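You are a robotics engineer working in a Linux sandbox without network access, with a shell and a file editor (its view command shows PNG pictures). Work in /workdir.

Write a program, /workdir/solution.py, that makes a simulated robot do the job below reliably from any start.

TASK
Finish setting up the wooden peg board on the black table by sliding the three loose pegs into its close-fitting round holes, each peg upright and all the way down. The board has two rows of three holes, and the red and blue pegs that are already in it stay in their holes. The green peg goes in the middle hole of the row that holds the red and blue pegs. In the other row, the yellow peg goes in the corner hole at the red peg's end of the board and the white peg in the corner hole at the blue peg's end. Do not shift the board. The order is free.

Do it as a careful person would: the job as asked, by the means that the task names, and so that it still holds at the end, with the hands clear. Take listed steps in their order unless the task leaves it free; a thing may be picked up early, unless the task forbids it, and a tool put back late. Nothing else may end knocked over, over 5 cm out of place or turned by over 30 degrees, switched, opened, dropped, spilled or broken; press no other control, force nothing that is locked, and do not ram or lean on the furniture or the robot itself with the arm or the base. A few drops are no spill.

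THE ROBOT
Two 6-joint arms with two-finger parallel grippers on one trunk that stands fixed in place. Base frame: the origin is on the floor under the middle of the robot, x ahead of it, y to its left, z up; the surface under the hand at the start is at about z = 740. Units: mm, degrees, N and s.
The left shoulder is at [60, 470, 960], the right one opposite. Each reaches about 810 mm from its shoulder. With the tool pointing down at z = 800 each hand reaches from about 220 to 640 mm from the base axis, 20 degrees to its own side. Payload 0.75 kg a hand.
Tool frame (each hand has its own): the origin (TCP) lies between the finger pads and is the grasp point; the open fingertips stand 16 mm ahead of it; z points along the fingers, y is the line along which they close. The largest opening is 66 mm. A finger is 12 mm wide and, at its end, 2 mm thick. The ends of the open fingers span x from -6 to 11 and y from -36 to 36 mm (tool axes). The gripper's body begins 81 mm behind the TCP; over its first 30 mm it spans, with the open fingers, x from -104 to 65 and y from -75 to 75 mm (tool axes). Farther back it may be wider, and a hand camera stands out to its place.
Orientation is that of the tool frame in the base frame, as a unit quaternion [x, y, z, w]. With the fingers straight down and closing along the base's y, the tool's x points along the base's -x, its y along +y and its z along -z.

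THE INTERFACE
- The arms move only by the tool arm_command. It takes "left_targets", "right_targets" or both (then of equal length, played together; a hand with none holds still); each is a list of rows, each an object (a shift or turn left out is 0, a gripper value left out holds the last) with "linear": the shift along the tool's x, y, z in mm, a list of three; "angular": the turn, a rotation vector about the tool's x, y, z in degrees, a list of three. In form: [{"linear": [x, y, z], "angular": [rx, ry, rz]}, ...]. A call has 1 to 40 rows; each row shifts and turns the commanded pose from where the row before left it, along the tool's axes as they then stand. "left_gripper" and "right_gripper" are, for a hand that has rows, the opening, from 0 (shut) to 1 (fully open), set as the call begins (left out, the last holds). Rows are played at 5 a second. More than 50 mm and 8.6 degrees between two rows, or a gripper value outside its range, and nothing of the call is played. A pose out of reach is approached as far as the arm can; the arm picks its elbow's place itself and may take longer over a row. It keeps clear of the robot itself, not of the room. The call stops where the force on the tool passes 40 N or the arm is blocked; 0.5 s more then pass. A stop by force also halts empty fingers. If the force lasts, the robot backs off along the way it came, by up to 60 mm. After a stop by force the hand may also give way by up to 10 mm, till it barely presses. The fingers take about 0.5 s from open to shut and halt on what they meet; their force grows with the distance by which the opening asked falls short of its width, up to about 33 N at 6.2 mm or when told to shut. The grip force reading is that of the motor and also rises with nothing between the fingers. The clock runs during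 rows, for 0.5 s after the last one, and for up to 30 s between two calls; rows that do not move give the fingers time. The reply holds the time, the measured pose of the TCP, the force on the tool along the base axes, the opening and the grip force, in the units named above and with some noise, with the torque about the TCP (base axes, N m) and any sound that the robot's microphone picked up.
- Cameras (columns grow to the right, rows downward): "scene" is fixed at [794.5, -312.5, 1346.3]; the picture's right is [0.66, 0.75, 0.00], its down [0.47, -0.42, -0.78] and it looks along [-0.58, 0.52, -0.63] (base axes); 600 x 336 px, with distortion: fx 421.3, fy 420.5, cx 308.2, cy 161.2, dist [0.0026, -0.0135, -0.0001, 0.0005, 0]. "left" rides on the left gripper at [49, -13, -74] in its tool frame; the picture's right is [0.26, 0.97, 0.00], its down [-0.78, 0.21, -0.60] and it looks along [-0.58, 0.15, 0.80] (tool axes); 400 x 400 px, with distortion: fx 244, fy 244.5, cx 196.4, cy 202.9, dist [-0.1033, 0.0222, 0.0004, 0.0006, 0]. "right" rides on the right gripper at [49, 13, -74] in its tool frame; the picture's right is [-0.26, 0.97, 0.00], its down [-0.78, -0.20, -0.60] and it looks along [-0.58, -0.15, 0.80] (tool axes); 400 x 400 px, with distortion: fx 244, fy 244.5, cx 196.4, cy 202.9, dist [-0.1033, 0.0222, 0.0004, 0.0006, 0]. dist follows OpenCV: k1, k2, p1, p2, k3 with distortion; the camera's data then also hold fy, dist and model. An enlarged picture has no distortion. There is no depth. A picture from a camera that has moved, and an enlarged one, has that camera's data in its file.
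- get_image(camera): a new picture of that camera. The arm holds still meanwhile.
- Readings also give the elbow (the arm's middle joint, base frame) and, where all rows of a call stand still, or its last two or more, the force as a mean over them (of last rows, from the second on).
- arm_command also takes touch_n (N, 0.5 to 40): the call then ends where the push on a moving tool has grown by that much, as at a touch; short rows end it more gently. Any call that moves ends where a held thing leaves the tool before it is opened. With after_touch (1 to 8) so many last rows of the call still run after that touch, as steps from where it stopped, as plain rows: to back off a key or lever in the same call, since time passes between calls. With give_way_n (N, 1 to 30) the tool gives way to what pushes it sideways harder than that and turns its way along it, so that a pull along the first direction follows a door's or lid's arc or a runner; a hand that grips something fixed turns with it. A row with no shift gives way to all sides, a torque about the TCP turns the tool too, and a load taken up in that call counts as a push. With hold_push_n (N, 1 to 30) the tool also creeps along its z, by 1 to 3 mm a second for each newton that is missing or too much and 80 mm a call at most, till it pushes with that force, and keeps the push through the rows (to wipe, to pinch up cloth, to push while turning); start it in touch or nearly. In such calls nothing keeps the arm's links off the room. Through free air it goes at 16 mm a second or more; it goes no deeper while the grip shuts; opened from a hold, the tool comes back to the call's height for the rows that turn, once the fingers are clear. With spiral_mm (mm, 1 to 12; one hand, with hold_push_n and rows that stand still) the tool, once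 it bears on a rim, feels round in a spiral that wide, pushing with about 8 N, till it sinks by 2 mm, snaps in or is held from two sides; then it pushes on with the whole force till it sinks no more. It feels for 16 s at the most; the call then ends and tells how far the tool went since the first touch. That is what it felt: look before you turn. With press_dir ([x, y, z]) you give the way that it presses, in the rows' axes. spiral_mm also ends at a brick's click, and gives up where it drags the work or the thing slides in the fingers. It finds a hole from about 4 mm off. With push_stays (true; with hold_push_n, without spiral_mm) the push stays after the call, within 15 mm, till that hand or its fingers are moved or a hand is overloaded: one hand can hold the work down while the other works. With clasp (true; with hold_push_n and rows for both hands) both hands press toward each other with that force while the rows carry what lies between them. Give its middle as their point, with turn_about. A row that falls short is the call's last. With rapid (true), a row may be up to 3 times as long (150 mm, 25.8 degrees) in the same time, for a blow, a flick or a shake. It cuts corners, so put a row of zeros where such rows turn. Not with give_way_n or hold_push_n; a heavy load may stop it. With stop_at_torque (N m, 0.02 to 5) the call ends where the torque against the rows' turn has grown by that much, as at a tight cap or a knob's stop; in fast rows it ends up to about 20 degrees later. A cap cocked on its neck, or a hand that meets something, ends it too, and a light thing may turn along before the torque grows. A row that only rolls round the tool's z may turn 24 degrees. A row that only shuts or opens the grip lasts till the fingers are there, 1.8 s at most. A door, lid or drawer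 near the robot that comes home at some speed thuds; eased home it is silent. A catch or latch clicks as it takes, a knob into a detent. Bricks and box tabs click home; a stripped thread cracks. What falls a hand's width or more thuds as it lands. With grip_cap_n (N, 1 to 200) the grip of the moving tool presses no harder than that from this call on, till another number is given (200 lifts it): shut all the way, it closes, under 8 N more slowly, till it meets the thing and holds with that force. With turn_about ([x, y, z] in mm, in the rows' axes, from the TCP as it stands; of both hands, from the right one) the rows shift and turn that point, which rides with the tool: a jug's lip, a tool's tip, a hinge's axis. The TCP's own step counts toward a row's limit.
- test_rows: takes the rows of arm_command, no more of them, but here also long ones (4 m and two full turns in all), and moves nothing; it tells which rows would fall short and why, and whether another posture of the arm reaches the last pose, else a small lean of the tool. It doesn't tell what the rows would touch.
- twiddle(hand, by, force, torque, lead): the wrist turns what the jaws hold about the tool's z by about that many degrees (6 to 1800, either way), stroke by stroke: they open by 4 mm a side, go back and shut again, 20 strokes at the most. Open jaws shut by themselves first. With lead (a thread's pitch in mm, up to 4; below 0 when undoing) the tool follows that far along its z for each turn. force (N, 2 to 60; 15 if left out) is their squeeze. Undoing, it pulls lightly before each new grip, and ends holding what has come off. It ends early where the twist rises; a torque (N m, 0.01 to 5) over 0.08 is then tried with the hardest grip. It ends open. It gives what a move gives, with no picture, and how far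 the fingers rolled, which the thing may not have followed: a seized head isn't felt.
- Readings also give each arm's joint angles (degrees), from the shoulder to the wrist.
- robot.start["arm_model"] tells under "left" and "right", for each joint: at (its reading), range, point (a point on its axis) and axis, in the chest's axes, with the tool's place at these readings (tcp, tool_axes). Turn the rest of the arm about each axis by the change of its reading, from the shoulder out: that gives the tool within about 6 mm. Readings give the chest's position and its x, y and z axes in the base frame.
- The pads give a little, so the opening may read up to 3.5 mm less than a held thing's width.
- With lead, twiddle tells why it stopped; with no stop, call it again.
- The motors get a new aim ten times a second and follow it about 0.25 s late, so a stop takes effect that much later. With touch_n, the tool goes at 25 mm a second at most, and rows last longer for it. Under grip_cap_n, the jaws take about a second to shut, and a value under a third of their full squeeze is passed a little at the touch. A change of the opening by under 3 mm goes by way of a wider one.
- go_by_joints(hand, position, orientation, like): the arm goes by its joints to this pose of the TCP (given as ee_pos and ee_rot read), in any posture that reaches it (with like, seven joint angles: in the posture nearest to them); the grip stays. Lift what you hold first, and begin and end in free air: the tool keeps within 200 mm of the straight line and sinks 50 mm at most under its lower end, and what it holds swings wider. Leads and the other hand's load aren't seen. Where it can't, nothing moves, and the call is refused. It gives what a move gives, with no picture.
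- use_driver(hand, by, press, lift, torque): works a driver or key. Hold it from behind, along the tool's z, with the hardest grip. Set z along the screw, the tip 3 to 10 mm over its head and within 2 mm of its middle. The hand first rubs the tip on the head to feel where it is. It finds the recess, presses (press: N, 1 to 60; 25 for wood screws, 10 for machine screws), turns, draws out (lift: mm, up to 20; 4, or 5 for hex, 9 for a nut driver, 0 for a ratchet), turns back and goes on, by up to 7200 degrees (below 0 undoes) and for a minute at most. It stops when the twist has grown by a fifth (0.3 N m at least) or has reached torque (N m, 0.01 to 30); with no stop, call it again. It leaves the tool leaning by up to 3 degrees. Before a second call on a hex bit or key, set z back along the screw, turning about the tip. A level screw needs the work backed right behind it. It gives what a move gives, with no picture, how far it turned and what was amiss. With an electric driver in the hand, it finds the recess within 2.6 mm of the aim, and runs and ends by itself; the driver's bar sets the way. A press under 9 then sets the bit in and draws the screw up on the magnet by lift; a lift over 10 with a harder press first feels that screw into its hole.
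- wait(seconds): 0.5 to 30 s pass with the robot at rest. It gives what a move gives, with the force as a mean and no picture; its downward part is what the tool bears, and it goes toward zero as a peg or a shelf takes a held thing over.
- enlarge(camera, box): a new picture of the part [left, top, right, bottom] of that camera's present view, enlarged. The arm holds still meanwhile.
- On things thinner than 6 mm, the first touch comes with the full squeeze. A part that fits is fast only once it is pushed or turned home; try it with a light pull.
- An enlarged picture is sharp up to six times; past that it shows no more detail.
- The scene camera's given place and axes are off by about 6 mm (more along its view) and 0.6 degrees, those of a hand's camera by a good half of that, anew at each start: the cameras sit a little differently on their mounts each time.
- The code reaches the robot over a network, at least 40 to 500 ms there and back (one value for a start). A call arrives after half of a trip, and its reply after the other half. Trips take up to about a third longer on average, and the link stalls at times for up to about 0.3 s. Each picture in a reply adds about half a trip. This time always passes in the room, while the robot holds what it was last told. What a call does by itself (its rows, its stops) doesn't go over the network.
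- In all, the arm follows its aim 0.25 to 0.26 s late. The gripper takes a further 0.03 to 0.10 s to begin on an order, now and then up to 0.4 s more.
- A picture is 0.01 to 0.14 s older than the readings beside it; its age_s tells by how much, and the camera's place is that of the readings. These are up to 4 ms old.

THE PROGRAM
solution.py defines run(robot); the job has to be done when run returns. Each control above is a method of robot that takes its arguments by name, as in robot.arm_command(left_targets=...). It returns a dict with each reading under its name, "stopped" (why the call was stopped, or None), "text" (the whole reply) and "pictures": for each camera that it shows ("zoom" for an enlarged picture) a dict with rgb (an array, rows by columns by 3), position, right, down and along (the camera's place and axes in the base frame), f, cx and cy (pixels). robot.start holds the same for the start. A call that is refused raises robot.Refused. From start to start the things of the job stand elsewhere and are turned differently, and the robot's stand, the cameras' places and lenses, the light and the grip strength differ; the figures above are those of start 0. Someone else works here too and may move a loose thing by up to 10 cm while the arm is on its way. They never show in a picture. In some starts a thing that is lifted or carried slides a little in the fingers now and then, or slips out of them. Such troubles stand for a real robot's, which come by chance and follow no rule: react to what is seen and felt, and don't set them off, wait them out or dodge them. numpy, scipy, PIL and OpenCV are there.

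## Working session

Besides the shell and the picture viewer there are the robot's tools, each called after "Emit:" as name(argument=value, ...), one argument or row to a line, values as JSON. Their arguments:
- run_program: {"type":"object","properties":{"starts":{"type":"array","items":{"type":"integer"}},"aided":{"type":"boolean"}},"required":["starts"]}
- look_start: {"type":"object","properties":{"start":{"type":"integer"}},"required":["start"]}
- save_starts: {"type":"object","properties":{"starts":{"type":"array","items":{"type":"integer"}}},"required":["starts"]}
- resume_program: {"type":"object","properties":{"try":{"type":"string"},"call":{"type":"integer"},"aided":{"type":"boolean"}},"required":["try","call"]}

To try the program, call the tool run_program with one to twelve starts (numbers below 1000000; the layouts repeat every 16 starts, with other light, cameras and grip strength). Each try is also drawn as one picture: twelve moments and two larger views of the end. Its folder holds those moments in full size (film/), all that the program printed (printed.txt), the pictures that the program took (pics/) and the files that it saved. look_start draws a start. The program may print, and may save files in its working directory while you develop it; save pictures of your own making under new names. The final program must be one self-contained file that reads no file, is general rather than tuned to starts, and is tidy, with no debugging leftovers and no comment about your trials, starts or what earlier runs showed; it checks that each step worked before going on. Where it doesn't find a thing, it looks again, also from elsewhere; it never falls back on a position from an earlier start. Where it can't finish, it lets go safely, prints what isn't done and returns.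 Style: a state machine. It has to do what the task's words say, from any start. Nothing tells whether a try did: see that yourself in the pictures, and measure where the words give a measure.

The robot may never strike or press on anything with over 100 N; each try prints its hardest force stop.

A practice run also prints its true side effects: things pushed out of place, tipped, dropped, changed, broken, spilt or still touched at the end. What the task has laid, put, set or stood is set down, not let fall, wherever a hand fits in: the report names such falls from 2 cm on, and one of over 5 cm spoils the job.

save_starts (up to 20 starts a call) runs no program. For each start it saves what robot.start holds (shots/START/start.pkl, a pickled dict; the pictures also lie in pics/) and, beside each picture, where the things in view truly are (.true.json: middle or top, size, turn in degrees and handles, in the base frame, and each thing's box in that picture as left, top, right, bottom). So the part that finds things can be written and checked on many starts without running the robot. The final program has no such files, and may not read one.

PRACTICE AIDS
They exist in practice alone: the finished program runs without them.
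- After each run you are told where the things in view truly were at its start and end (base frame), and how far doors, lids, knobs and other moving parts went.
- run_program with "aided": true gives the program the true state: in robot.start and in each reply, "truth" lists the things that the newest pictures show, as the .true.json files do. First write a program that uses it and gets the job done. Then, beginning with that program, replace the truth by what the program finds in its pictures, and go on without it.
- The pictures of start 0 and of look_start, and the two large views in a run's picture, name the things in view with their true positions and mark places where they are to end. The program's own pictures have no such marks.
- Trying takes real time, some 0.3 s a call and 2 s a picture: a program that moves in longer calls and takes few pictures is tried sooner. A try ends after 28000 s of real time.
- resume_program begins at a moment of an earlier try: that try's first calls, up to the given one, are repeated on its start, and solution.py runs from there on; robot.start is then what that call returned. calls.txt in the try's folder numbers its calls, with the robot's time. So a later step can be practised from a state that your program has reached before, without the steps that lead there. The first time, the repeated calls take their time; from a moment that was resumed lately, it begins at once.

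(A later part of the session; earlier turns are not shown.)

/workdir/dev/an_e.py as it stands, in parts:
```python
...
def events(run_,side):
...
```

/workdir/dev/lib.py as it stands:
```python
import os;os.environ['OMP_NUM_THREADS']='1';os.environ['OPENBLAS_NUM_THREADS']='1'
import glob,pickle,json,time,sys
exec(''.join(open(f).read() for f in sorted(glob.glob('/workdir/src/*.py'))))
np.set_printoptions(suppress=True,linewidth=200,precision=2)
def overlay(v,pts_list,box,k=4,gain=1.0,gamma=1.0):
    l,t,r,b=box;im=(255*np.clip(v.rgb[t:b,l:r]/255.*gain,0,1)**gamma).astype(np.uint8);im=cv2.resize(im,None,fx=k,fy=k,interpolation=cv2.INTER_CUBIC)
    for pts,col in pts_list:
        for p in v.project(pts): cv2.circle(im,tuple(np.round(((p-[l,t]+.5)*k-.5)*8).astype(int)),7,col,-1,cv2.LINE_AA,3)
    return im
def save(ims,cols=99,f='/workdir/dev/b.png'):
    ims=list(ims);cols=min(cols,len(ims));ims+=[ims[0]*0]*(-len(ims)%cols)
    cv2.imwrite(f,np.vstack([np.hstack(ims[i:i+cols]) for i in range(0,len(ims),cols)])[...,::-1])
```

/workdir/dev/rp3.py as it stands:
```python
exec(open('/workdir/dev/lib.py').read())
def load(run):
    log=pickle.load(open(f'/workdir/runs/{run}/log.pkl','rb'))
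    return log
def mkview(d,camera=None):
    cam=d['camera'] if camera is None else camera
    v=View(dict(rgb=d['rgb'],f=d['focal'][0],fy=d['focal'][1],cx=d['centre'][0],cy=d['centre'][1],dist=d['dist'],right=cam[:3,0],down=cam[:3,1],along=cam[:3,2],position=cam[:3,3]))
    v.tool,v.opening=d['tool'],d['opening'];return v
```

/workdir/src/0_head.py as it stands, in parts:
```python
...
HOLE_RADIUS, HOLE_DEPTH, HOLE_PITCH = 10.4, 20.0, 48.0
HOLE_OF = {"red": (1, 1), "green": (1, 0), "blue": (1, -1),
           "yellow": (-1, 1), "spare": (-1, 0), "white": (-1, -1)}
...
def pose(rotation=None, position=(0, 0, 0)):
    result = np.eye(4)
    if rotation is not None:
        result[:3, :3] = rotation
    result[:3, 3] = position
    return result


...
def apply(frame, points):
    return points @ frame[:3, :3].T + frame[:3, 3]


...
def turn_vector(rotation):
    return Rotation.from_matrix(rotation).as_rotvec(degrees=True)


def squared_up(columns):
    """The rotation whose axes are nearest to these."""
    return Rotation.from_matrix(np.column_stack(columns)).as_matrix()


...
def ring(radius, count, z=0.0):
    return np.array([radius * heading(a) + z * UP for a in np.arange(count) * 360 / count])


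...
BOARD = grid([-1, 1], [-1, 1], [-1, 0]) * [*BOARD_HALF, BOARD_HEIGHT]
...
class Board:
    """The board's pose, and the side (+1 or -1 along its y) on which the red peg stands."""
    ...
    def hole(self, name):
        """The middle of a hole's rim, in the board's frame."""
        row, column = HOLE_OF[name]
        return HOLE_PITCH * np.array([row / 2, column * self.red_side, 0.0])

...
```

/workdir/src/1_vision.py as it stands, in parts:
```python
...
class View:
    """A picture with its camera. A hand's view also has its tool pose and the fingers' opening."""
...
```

View /workdir/dev/b.png

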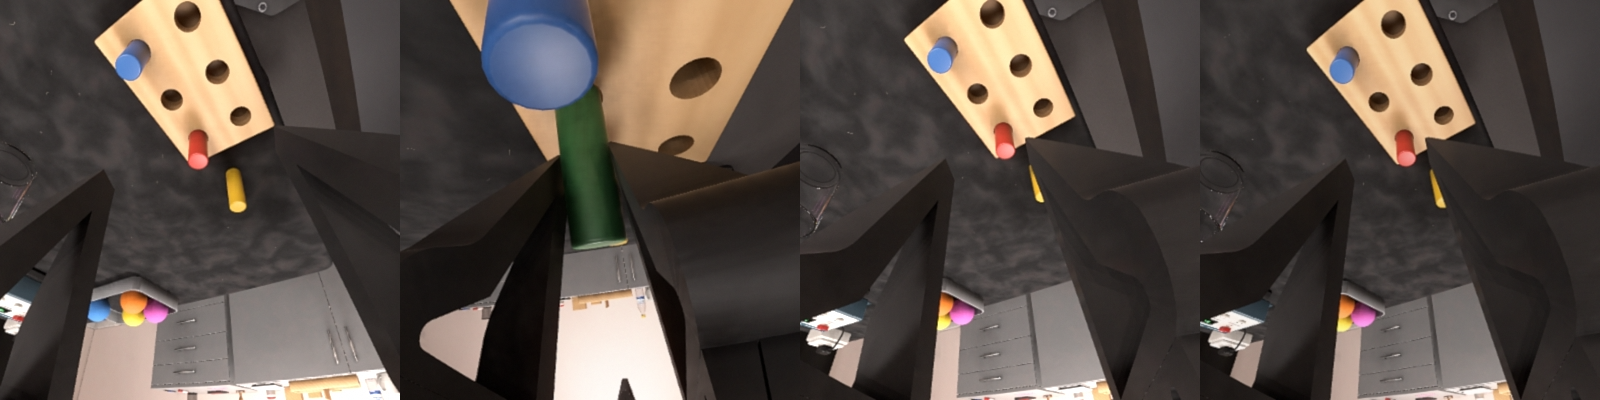

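```bash
cd /workdir; cat > dev/an_d.py <<'E'
import sys;a=sys.argv;sys.argv=a[:1];__name__='x'
exec(open('/workdir/dev/an_e.py').read())
for run_,side in zip(a[1::2],a[2::2]):
    R=[(t,*(A[-1]-q)) for t,state,A,q0,q,w in events(run_,side) if len(A)==12 and np.abs(A[-2]-A[-3]).max()>.3]
    R=np.array(R);print(run_,len(R))
    for i in range(0,len(R),6):print(R[i,0].round(),R[i:i+6,1:].mean(0),R[i:i+6,1:].std(0))
E
python3 dev/an_d.py 009_start3 right 009_start2 right 009_start1 left; awk -F'[][]' '$2>=155&&$2<=335' runs/009_start3/trace.txt | grep "slide\|insert" | cut -c1-150
```

```text
009_start3 86
36.0 [ 0.04 -0.3   0.03 -0.28 -0.13  0.26] [0.04 0.   0.09 0.4  0.18 0.28]
81.0 [ 0.03 -0.3  -0.04  0.21 -0.11 -0.11] [0.05 0.   0.14 0.1  0.18 0.1 ]
103.0 [ 0.1  -0.3   0.    0.17 -0.11  0.07] [0.07 0.   0.21 0.09 0.17 0.08]
130.0 [ 0.17 -0.3  -0.05  0.1  -0.2   0.15] [0.04 0.   0.07 0.05 0.13 0.05]
151.0 [ 0.15 -0.3  -0.08  0.13 -0.14  0.09] [0.06 0.   0.23 0.07 0.18 0.07]
185.0 [ 0.13 -0.29 -0.25  0.17 -0.16  0.1 ] [0.06 0.04 0.14 0.13 0.09 0.14]
206.0 [ 0.07 -0.29 -0.36  0.22 -0.11  0.1 ] [0.04 0.04 0.15 0.04 0.11 0.1 ]
234.0 [ 0.13 -0.3  -0.43  0.14  0.17  0.16] [0.05 0.04 0.11 0.09 0.12 0.08]
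255.0 [ 0.14 -0.3  -0.45  0.16  0.22  0.23] [0.04 0.04 0.15 0.12 0.16 0.14]
289.0 [ 0.11 -0.32 -0.4   0.29  0.25  0.1 ] [0.05 0.   0.12 0.07 0.18 0.08]
311.0 [ 0.21 -0.34  0.01  0.23  0.    0.33] [0.05 0.04 0.09 0.1  0.11 0.17]
332.0 [ 0.19 -0.36  0.24  0.11  0.08  0.35] [0.05 0.05 0.12 0.17 0.23 0.14]
356.0 [ 0.11 -0.36  0.21  0.17  0.04  0.24] [0.05 0.05 0.15 0.12 0.14 0.2 ]
377.0 [ 0.12 -0.53  0.25 -0.12  0.09  0.62] [0.04 0.14 0.11 0.3  0.19 0.31]
413.0 [ 0.19 -0.67  0.16 -0.28  0.16  1.  ] [0.05 0.05 0.05 0.09 0.08 0.17]
009_start2 87
71.0 [ 0.02 -0.3   0.14  0.11 -0.29  0.12] [0.04 0.   0.27 0.16 0.29 0.18]
92.0 [-0.07 -0.32  0.36  0.49 -0.12 -0.18] [0.05 0.04 0.28 0.09 0.24 0.2 ]
114.0 [-0.1  -0.33  0.24  0.35 -0.06 -0.17] [0.04 0.05 0.2  0.07 0.14 0.1 ]
154.0 [-0.06 -0.42  0.68  0.42 -0.03 -0.26] [0.07 0.08 0.29 0.12 0.27 0.09]
207.0 [-0.1  -0.88  0.86  0.26 -0.06 -0.16] [0.07 0.1  0.14 0.18 0.16 0.23]
240.0 [-0.1  -0.94  1.01  0.38 -0.2  -0.21] [0.07 0.04 0.22 0.19 0.22 0.21]
264.0 [-0.13 -0.95  1.1   0.54 -0.21 -0.47] [0.05 0.04 0.18 0.32 0.16 0.35]
297.0 [-0.11 -0.96  1.3   0.56 -0.23 -0.47] [0.07 0.04 0.28 0.2  0.29 0.14]
320.0 [-0.11 -0.96  1.58  0.56 -0.3  -0.45] [0.05 0.04 0.08 0.2  0.18 0.15]
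344.0 [-0.14 -1.08  1.63  0.51 -0.19 -0.39] [0.05 0.12 0.19 0.29 0.14 0.24]
375.0 [-0.18 -1.26  1.33  0.45 -0.07 -0.33] [0.   0.04 0.17 0.26 0.16 0.33]
465.0 [-0.14 -1.25  1.51  0.35 -0.18 -0.35] [0.05 0.   0.13 0.1  0.13 0.11]
489.0 [-0.14 -1.3   1.66  0.5  -0.17 -0.37] [0.05 0.05 0.14 0.17 0.12 0.13]
517.0 [-0.11 -1.3   1.55  0.41  0.04 -0.19] [0.07 0.04 0.16 0.11 0.08 0.04]
542.0 [-0.14 -1.35  1.79  0.54  0.02 -0.26] [0.05 0.05 0.14 0.09 0.24 0.06]
009_start1 30
37.0 [ 0.   -0.47  0.02  1.   -0.15 -0.45] [0.   0.04 0.07 0.15 0.22 0.2 ]
69.0 [ 0.02 -0.54 -0.05  1.14 -0.12 -0.56] [0.04 0.03 0.08 0.2  0.15 0.31]
150.0 [ 0.03 -0.59 -0.02  1.22  0.13 -0.72] [0.05 0.06 0.04 0.11 0.15 0.17]
210.0 [ 0.07 -0.64 -0.02  1.22  0.14 -0.79] [0.05 0.06 0.04 0.11 0.12 0.11]
235.0 [ 0.07 -0.67  0.03  1.21  0.01 -0.69] [0.05 0.04 0.05 0.21 0.14 0.11]
[166] insert green right tcp [305.5  67.  818.2] w 17.6 grip [10.8 -0.1 43.7] 14.9
[169]       ~ slide want [  0.    0.  -14.2] err [1.7 3.4 6.9]  lead [0.15, 0.39, 0.02, 0.32, -0.23, -0.05] F18
[172]       ~ slide want [ 0.   0.  17.9] err [-2.1  3.2 -2.7]  lead [0.05, -0.36, -0.38, 0.18, 0.02, 0.05] F12
[272] insert green right tcp [298.6  64.6 816.1] w 17.6 grip [11.1 -0.6 44.9] 18.2
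[275]       ~ slide want [  0.   0. -11.] err [3.  2.7 6.1]  lead [0.26, 0.06, 0.25, 0.32, -0.12, 0.11] F5
[278]       ~ slide want [ 0.   0.  18.2] err [-1.5  4.2 -4. ]  lead [0.06, -0.75, -0.25, 0.47, 0.17, -0.19] F1
```

```bash
cd /workdir; cat > dev/q7.py <<'E'
exec(open('/workdir/dev/rp3.py').read())
def box_pts(b):
    E=[np.linspace(BOARD[i],BOARD[j],25) for i in range(8) for j in range(i) if (BOARD[i]!=BOARD[j]).sum()==1]
    return apply(b.frame,np.vstack(E+[b.hole(n)+ring(HOLE_RADIUS,20) for n in HOLE_OF]))
def B(x): return Board(x[1],x[2])
if __name__=='__main__':
  ims=[]
  for spec in sys.argv[1:]:
    r,i=spec.split(':');log=load(r);i=int(i)
    es=[e for k,e in log if k=='fit_board' and e['view']==i]
    v=mkview(log[i][1],es[0]['camera'] if es else None)
    P=[]
    if es:P=[(box_pts(B(es[-1]['args'][0])),(0,255,255)),(box_pts(B(es[-1]['res'][0])),(255,0,255))]
    ims.append(overlay(v,P,(0,0,400,230),k=2,gamma=.7))
  save(ims,2)
E
python3 dev/q7.py 009_start3:496 009_start2:703 009_start2:611 009_start2:500 009_start2:562 009_start2:590
```

```text
(no output)
```

View /workdir/dev/b.png

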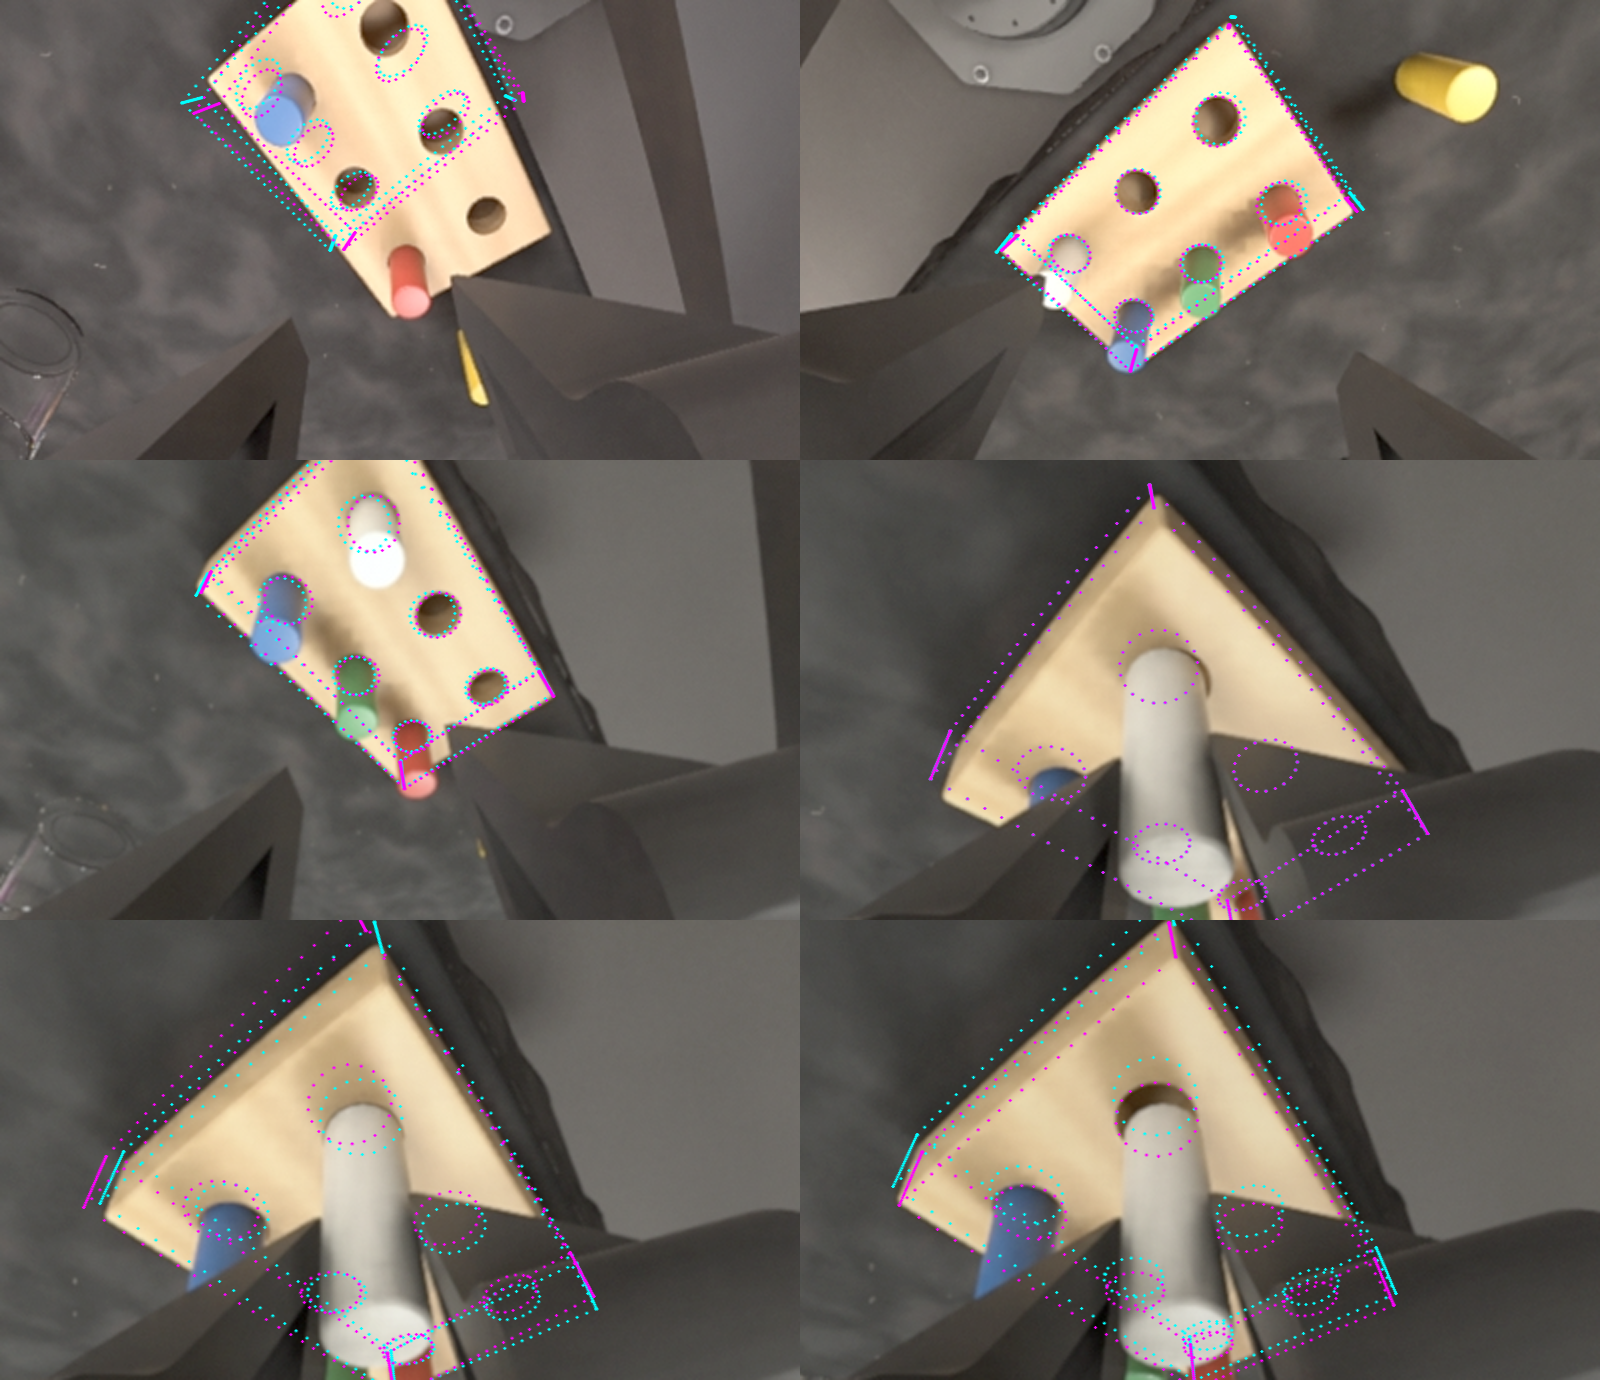

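```bash
cd /workdir; python3 - <<'E'
exec(open('/workdir/dev/rp3.py').read())
for r,side in (('009_start2','left'),('009_start2','right'),('009_start3','right')):
  log=load(r);last=None;ims=[]
  for k,e in log:
    if k=='call' and side+'_targets' in e['kw']: last=e['rep']
    if k=='fit_board' and e['state']=='inspect' and last and abs(last['t']-e['t'])<.01:
        T=pose(Rotation.from_quat(last[side+'_ee_rot']).as_matrix(),last[side+'_ee_pos'])
        f=e['res'][0][1];C=e['camera']
        print(side,e['view'],e['t'],'read',T[:3,3],np.degrees(T[:2,2]),'cam-in-tool',(inv(T)@C)[:3,3],turn_vector((inv(T)@C)[:3,:3]),'cam-in-board',(inv(f)@C)[:3,3],'%.2f'%e['res'][1])
E
```

```text
left 11 17.6 read [324.2 124.6 937.8] [ 2.83 -3.32] cam-in-tool [ 49.39 -14.02 -73.43] [-31.27 -23.86  72.42] cam-in-board [-50.42  67.35 242.4 ] 1.00
left 428 402.9 read [311.  117.3 934.2] [ 3.02 -3.88] cam-in-tool [ 48.59 -13.92 -74.79] [-30.78 -23.43  72.57] cam-in-board [-62.78  61.68 238.51] 1.00
left 703 648.9 read [315.3 120.8 933.6] [ 3.04 -3.86] cam-in-tool [ 48.55 -13.77 -75.02] [-30.75 -23.46  72.63] cam-in-board [-42.69  65.8  249.28] 1.00
left 728 686.3 read [322.5 125.1 918.5] [ 7.26 -4.89] cam-in-tool [ 41.84  -9.81 -94.35] [-26.49 -22.41  72.33] cam-in-board [-22.99  73.04 240.52] 0.86
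right 21 31.6 read [310.4  55.9 931. ] [4.09 8.27] cam-in-tool [ 42.92  15.81 -72.62] [-25.72 -33.48 100.78] cam-in-board [-48.46 -85.35 231.92] 1.00
right 417 389.4 read [306.4  54.1 934.4] [ 5.95 15.02] cam-in-tool [ 42.59  15.81 -69.77] [-24.47 -32.97 100.44] cam-in-board [-52.55 -94.48 229.26] 1.00
right 439 417.2 read [310.6  55.3 930.6] [ 4.46 10.89] cam-in-tool [ 39.28  15.31 -74.93] [-23.47 -31.73 100.9 ] cam-in-board [-45.9  -82.66 232.82] 1.00
right 611 561.6 read [307.5  47.6 928.2] [ 7.16 16.43] cam-in-tool [ 38.29  15.89 -75.14] [-22.29 -31.12 100.87] cam-in-board [ -47.46 -101.27  225.85] 1.00
right 691 631.0 read [302.7  48.5 926.8] [ 8.68 16.03] cam-in-tool [ 36.74  14.56 -81.88] [-23.17 -30.   101.84] cam-in-board [-65.53 -97.89 220.09] 0.76
right 716 667.5 read [305.7  52.3 926.4] [ 4.83 10.49] cam-in-tool [ 41.71  15.72 -80.28] [-24.16 -32.07 101.01] cam-in-board [-62.75 -89.31 221.85] 0.71
right 741 704.7 read [294.3  37.6 921.4] [3.64 9.36] cam-in-tool [ 51.01  16.41 -88.86] [-24.77 -33.46 100.52] cam-in-board [ -75.44 -105.28  218.08] 0.66
right 11 18.7 read [267.   44.4 930.2] [3.42 8.38] cam-in-tool [ 43.44  14.64 -68.11] [-25.68 -33.44 100.8 ] cam-in-board [-45.8  -67.28 223.77] 1.00
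right 496 454.3 read [279.1  42.5 947.9] [0.53 8.31] cam-in-tool [ 18.14  21.51 -43.51] [-20.6  -33.94  99.33] cam-in-board [-61.97  23.98 242.76] 0.20
```

```bash
cd /workdir; ls runs/009_start3/pics | sed -n '1,6p;40,46p' | tr '\n' ' '; python3 - <<'E'
exec(open('/workdir/dev/rp3.py').read())
r='009_start3';log=load(r)
fs=sorted(glob.glob(f'runs/{r}/pics/*_right.json'));print(len(fs),open(fs[3]).read()[:600])
ims={f:cv2.imread(f[:-5]+'.png')[...,::-1] for f in fs}
st=[e for k,e in log if k=='start'][0];side='right'
T0=pose(Rotation.from_quat(st[side+'_ee_rot']).as_matrix(),st[side+'_ee_pos']);M=inv(T0)@View(st['pictures'][side]).camera
for i,(k,e) in enumerate(log):
    if k=='view' and e['tool'] is not None:
        m=[f for f in fs if np.array_equal(ims[f],e['rgb'])]
        if not m: continue
        j=json.load(open(m[0]));C=pose(squared_up([j[a] for a in('right','down','along')]),j['position']);T=C@inv(M)
        print(i,m[0][-14:],T[:3,3],'d',e['tool'][:3,3]-T[:3,3],'twist',turn_vector(T[:3,:3].T@e['tool'][:3,:3]),(inv(e['tool'])@e['camera'])[:3,3])
E
```

```text
000_left.json 000_left.png 000_right.json 000_right.png 000_scene.json 000_scene.png 102_right.png 104_right.json 104_right.png 106_right.json 106_right.png 117_right.json 117_right.png 47 {"position": [364.9, -148.6, 895.8], "right": [-0.4307, 0.8945, 0.1199], "down": [0.6168, 0.1947, 0.7626], "along": [0.6588, 0.4025, -0.6356], "f": 244.0, "cx": 196.4, "cy": 202.9, "fy": 244.5, "dist": [-0.1033, 0.0222, 0.0004, 0.0006, 0], "model": "radial", "age_s": 0.034}
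11 007_right.json [266.16  43.87 930.57] d [0. 0. 0.] twist [0. 0. 0.] [ 42.63  14.12 -67.65]
20 012_right.json [ 409.11 -119.66  902.87] d [ 0.    0.   -0.21] twist [ 2.63  0.14 -0.42] [ 42.63  14.12 -67.65]
25 014_right.json [ 420.96 -112.69  836.03] d [ 0.    0.   -0.21] twist [ 2.63  0.14 -0.42] [ 42.63  14.12 -67.65]
30 017_right.json [ 432.38 -103.59  786.51] d [ 0.    0.   -0.21] twist [ 2.63  0.14 -0.42] [ 42.63  14.12 -67.65]
52 031_right.json [426.75 -98.93 829.12] d [ 0.    0.   -0.21] twist [ 2.63  0.14 -0.42] [ 42.63  14.12 -67.65]
57 034_right.json [374.83 -23.98 824.56] d [ 0.    0.   -0.21] twist [ 2.63  0.14 -0.42] [ 42.63  14.12 -67.65]
63 036_right.json [332.69  38.67 824.62] d [ 0.    0.   -0.21] twist [ 2.63  0.14 -0.42] [ 42.63  14.12 -67.65]
69 039_right.json [337.41  45.78 824.43] d [ 0.    0.   -0.96] twist [ 3.21 -0.38 -0.57] [ 42.63  14.12 -67.65]
75 041_right.json [303.22  65.56 823.24] d [ 0.    0.   -1.03] twist [ 3.19 -0.37 -0.56] [ 42.63  14.12 -67.65]
95 053_right.json [302.39  66.53 819.01] d [ 0.    0.   -1.19] twist [ 2.92 -0.21 -0.5 ] [ 42.63  14.12 -67.65]
115 065_right.json [299.85  66.77 816.36] d [ 0.    0.   -1.33] twist [ 2.89 -0.01 -0.49] [ 42.63  14.12 -67.65]
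135 077_right.json [301.6   65.16 817.88] d [ 0.    0.   -1.21] twist [ 2.81  0.17 -0.47] [ 42.63  14.12 -67.65]
155 088_right.json [300.61  65.35 816.58] d [ 0.    0.   -1.41] twist [ 2.79  0.13 -0.47] [ 42.63  14.12 -67.65]
175 099_right.json [304.54  66.32 820.31] d [ 0.    0.   -1.46] twist [ 2.78  0.2  -0.47] [ 42.63  14.12 -67.65]
181 102_right.json [302.2   69.36 812.99] d [ 0.    0.   -1.75] twist [ 2.83  0.02 -0.48] [ 42.63  14.12 -67.65]
187 104_right.json [297.99  69.23 827.96] d [ 0.    0.   -1.47] twist [ 2.88  0.12 -0.5 ] [ 42.63  14.12 -67.65]
193 106_right.json [300.63  64.42 828.58] d [ 0.    0.   -1.33] twist [ 2.86  0.05 -0.49] [ 42.63  14.12 -67.65]
213 117_right.json [300.3   65.55 818.83] d [ 0.    0.   -1.38] twist [ 2.8  -0.03 -0.48] [ 42.63  14.12 -67.65]
233 127_right.json [301.03  63.68 817.45] d [ 0.    0.   -1.46] twist [ 2.88 -0.   -0.5 ] [ 42.63  14.12 -67.65]
253 138_right.json [300.89  63.76 821.01] d [ 0.    0.   -1.16] twist [ 2.94  0.01 -0.52] [ 42.63  14.12 -67.65]
273 149_right.json [299.56  64.15 819.79] d [ 0.    0.   -1.46] twist [ 2.99 -0.03 -0.53] [ 42.63  14.12 -67.65]
293 159_right.json [297.89  64.04 817.01] d [ 0.    0.   -1.41] twist [ 2.98 -0.01 -0.53] [ 42.63  14.12 -67.65]
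299 161_right.json [296.48  67.98 812.35] d [ 0.    0.   -0.92] twist [ 3.04  0.07 -0.55] [ 42.63  14.12 -67.65]
305 163_right.json [292.09  68.41 826.44] d [ 0.    0.   -0.89] twist [ 3.07  0.08 -0.56] [ 42.63  14.12 -67.65]
311 166_right.json [300.45  61.46 828.12] d [ 0.    0.   -0.74] twist [ 3.13 -0.06 -0.58] [ 42.63  14.12 -67.65]
331 176_right.json [301.7   62.67 819.52] d [ 0.    0.   -1.96] twist [ 3.32  0.18 -0.65] [ 42.63  14.12 -67.65]
351 186_right.json [301.59  64.49 820.72] d [ 0.    0.   -1.77] twist [ 3.38  0.31 -0.67] [ 42.63  14.12 -67.65]
371 196_right.json [304.42  64.08 822.16] d [ 0.   0.  -1.6] twist [ 3.36  0.43 -0.66] [ 42.63  14.12 -67.65]
391 206_right.json [304.18  64.98 824.95] d [ 0.    0.   -1.94] twist [ 3.35  0.51 -0.66] [ 42.63  14.12 -67.65]
411 216_right.json [304.26  63.52 824.77] d [ 0.    0.   -2.08] twist [ 3.32  0.71 -0.64] [ 42.63  14.12 -67.65]
417 218_right.json [303.65  70.34 812.51] d [ 0.    0.   -2.25] twist [ 3.31  0.77 -0.64] [ 42.63  14.12 -67.65]
423 220_right.json [302.09  70.26 821.85] d [ 0.   0.  -2.3] twist [ 3.35  0.79 -0.65] [ 42.63  14.12 -67.65]
429 222_right.json [305.59  61.68 823.78] d [ 0.    0.   -2.22] twist [ 3.34  0.88 -0.65] [ 42.63  14.12 -67.65]
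449 232_right.json [306.37  63.91 816.72] d [ 0.    0.   -3.12] twist [ 3.79  0.9  -0.94] [ 42.63  14.12 -67.65]
459 237_right.json [308.2   61.82 819.25] d [ 0.    0.   -3.27] twist [ 3.86  1.09 -0.98] [ 42.63  14.12 -67.65]
465 239_right.json [309.02  65.21 810.3 ] d [ 0.    0.   -4.26] twist [ 3.83  1.24 -0.96] [ 42.63  14.12 -67.65]
471 241_right.json [306.83  65.37 826.09] d [ 0.    0.   -5.51] twist [ 3.8   1.71 -0.93] [ 42.63  14.12 -67.65]
496 254_right.json [278.35  42.37 947.79] d [  0.     0.   -11.49] twist [ 3.38  3.13 -0.64] [ 42.63  14.12 -67.65]
506 258_right.json [275.01  35.91 945.73] d [  0.     0.   -11.49] twist [ 3.38  3.13 -0.64] [ 42.63  14.12 -67.65]
516 262_right.json [276.31  38.37 945.66] d [  0.     0.   -11.49] twist [ 3.38  3.13 -0.64] [ 42.63  14.12 -67.65]
526 266_right.json [277.61  36.42 946.43] d [  0.     0.   -11.49] twist [ 3.38  3.13 -0.64] [ 42.63  14.12 -67.65]
536 270_right.json [276.25  38.14 946.19] d [  0.     0.   -11.49] twist [ 3.38  3.13 -0.64] [ 42.63  14.12 -67.65]
546 274_right.json [274.66  36.71 945.98] d [  0.     0.   -11.49] twist [ 3.38  3.13 -0.64] [ 42.63  14.12 -67.65]
556 278_right.json [274.41  37.66 945.88] d [  0.     0.   -11.49] twist [ 3.38  3.13 -0.64] [ 42.63  14.12 -67.65]
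566 282_right.json [275.82  36.16 945.8 ] d [  0.     0.   -11.49] twist [ 3.38  3.13 -0.64] [ 42.63  14.12 -67.65]
576 286_right.json [277.02  36.4  946.56] d [  0.     0.   -11.49] twist [ 3.38  3.13 -0.64] [ 42.63  14.12 -67.65]
```

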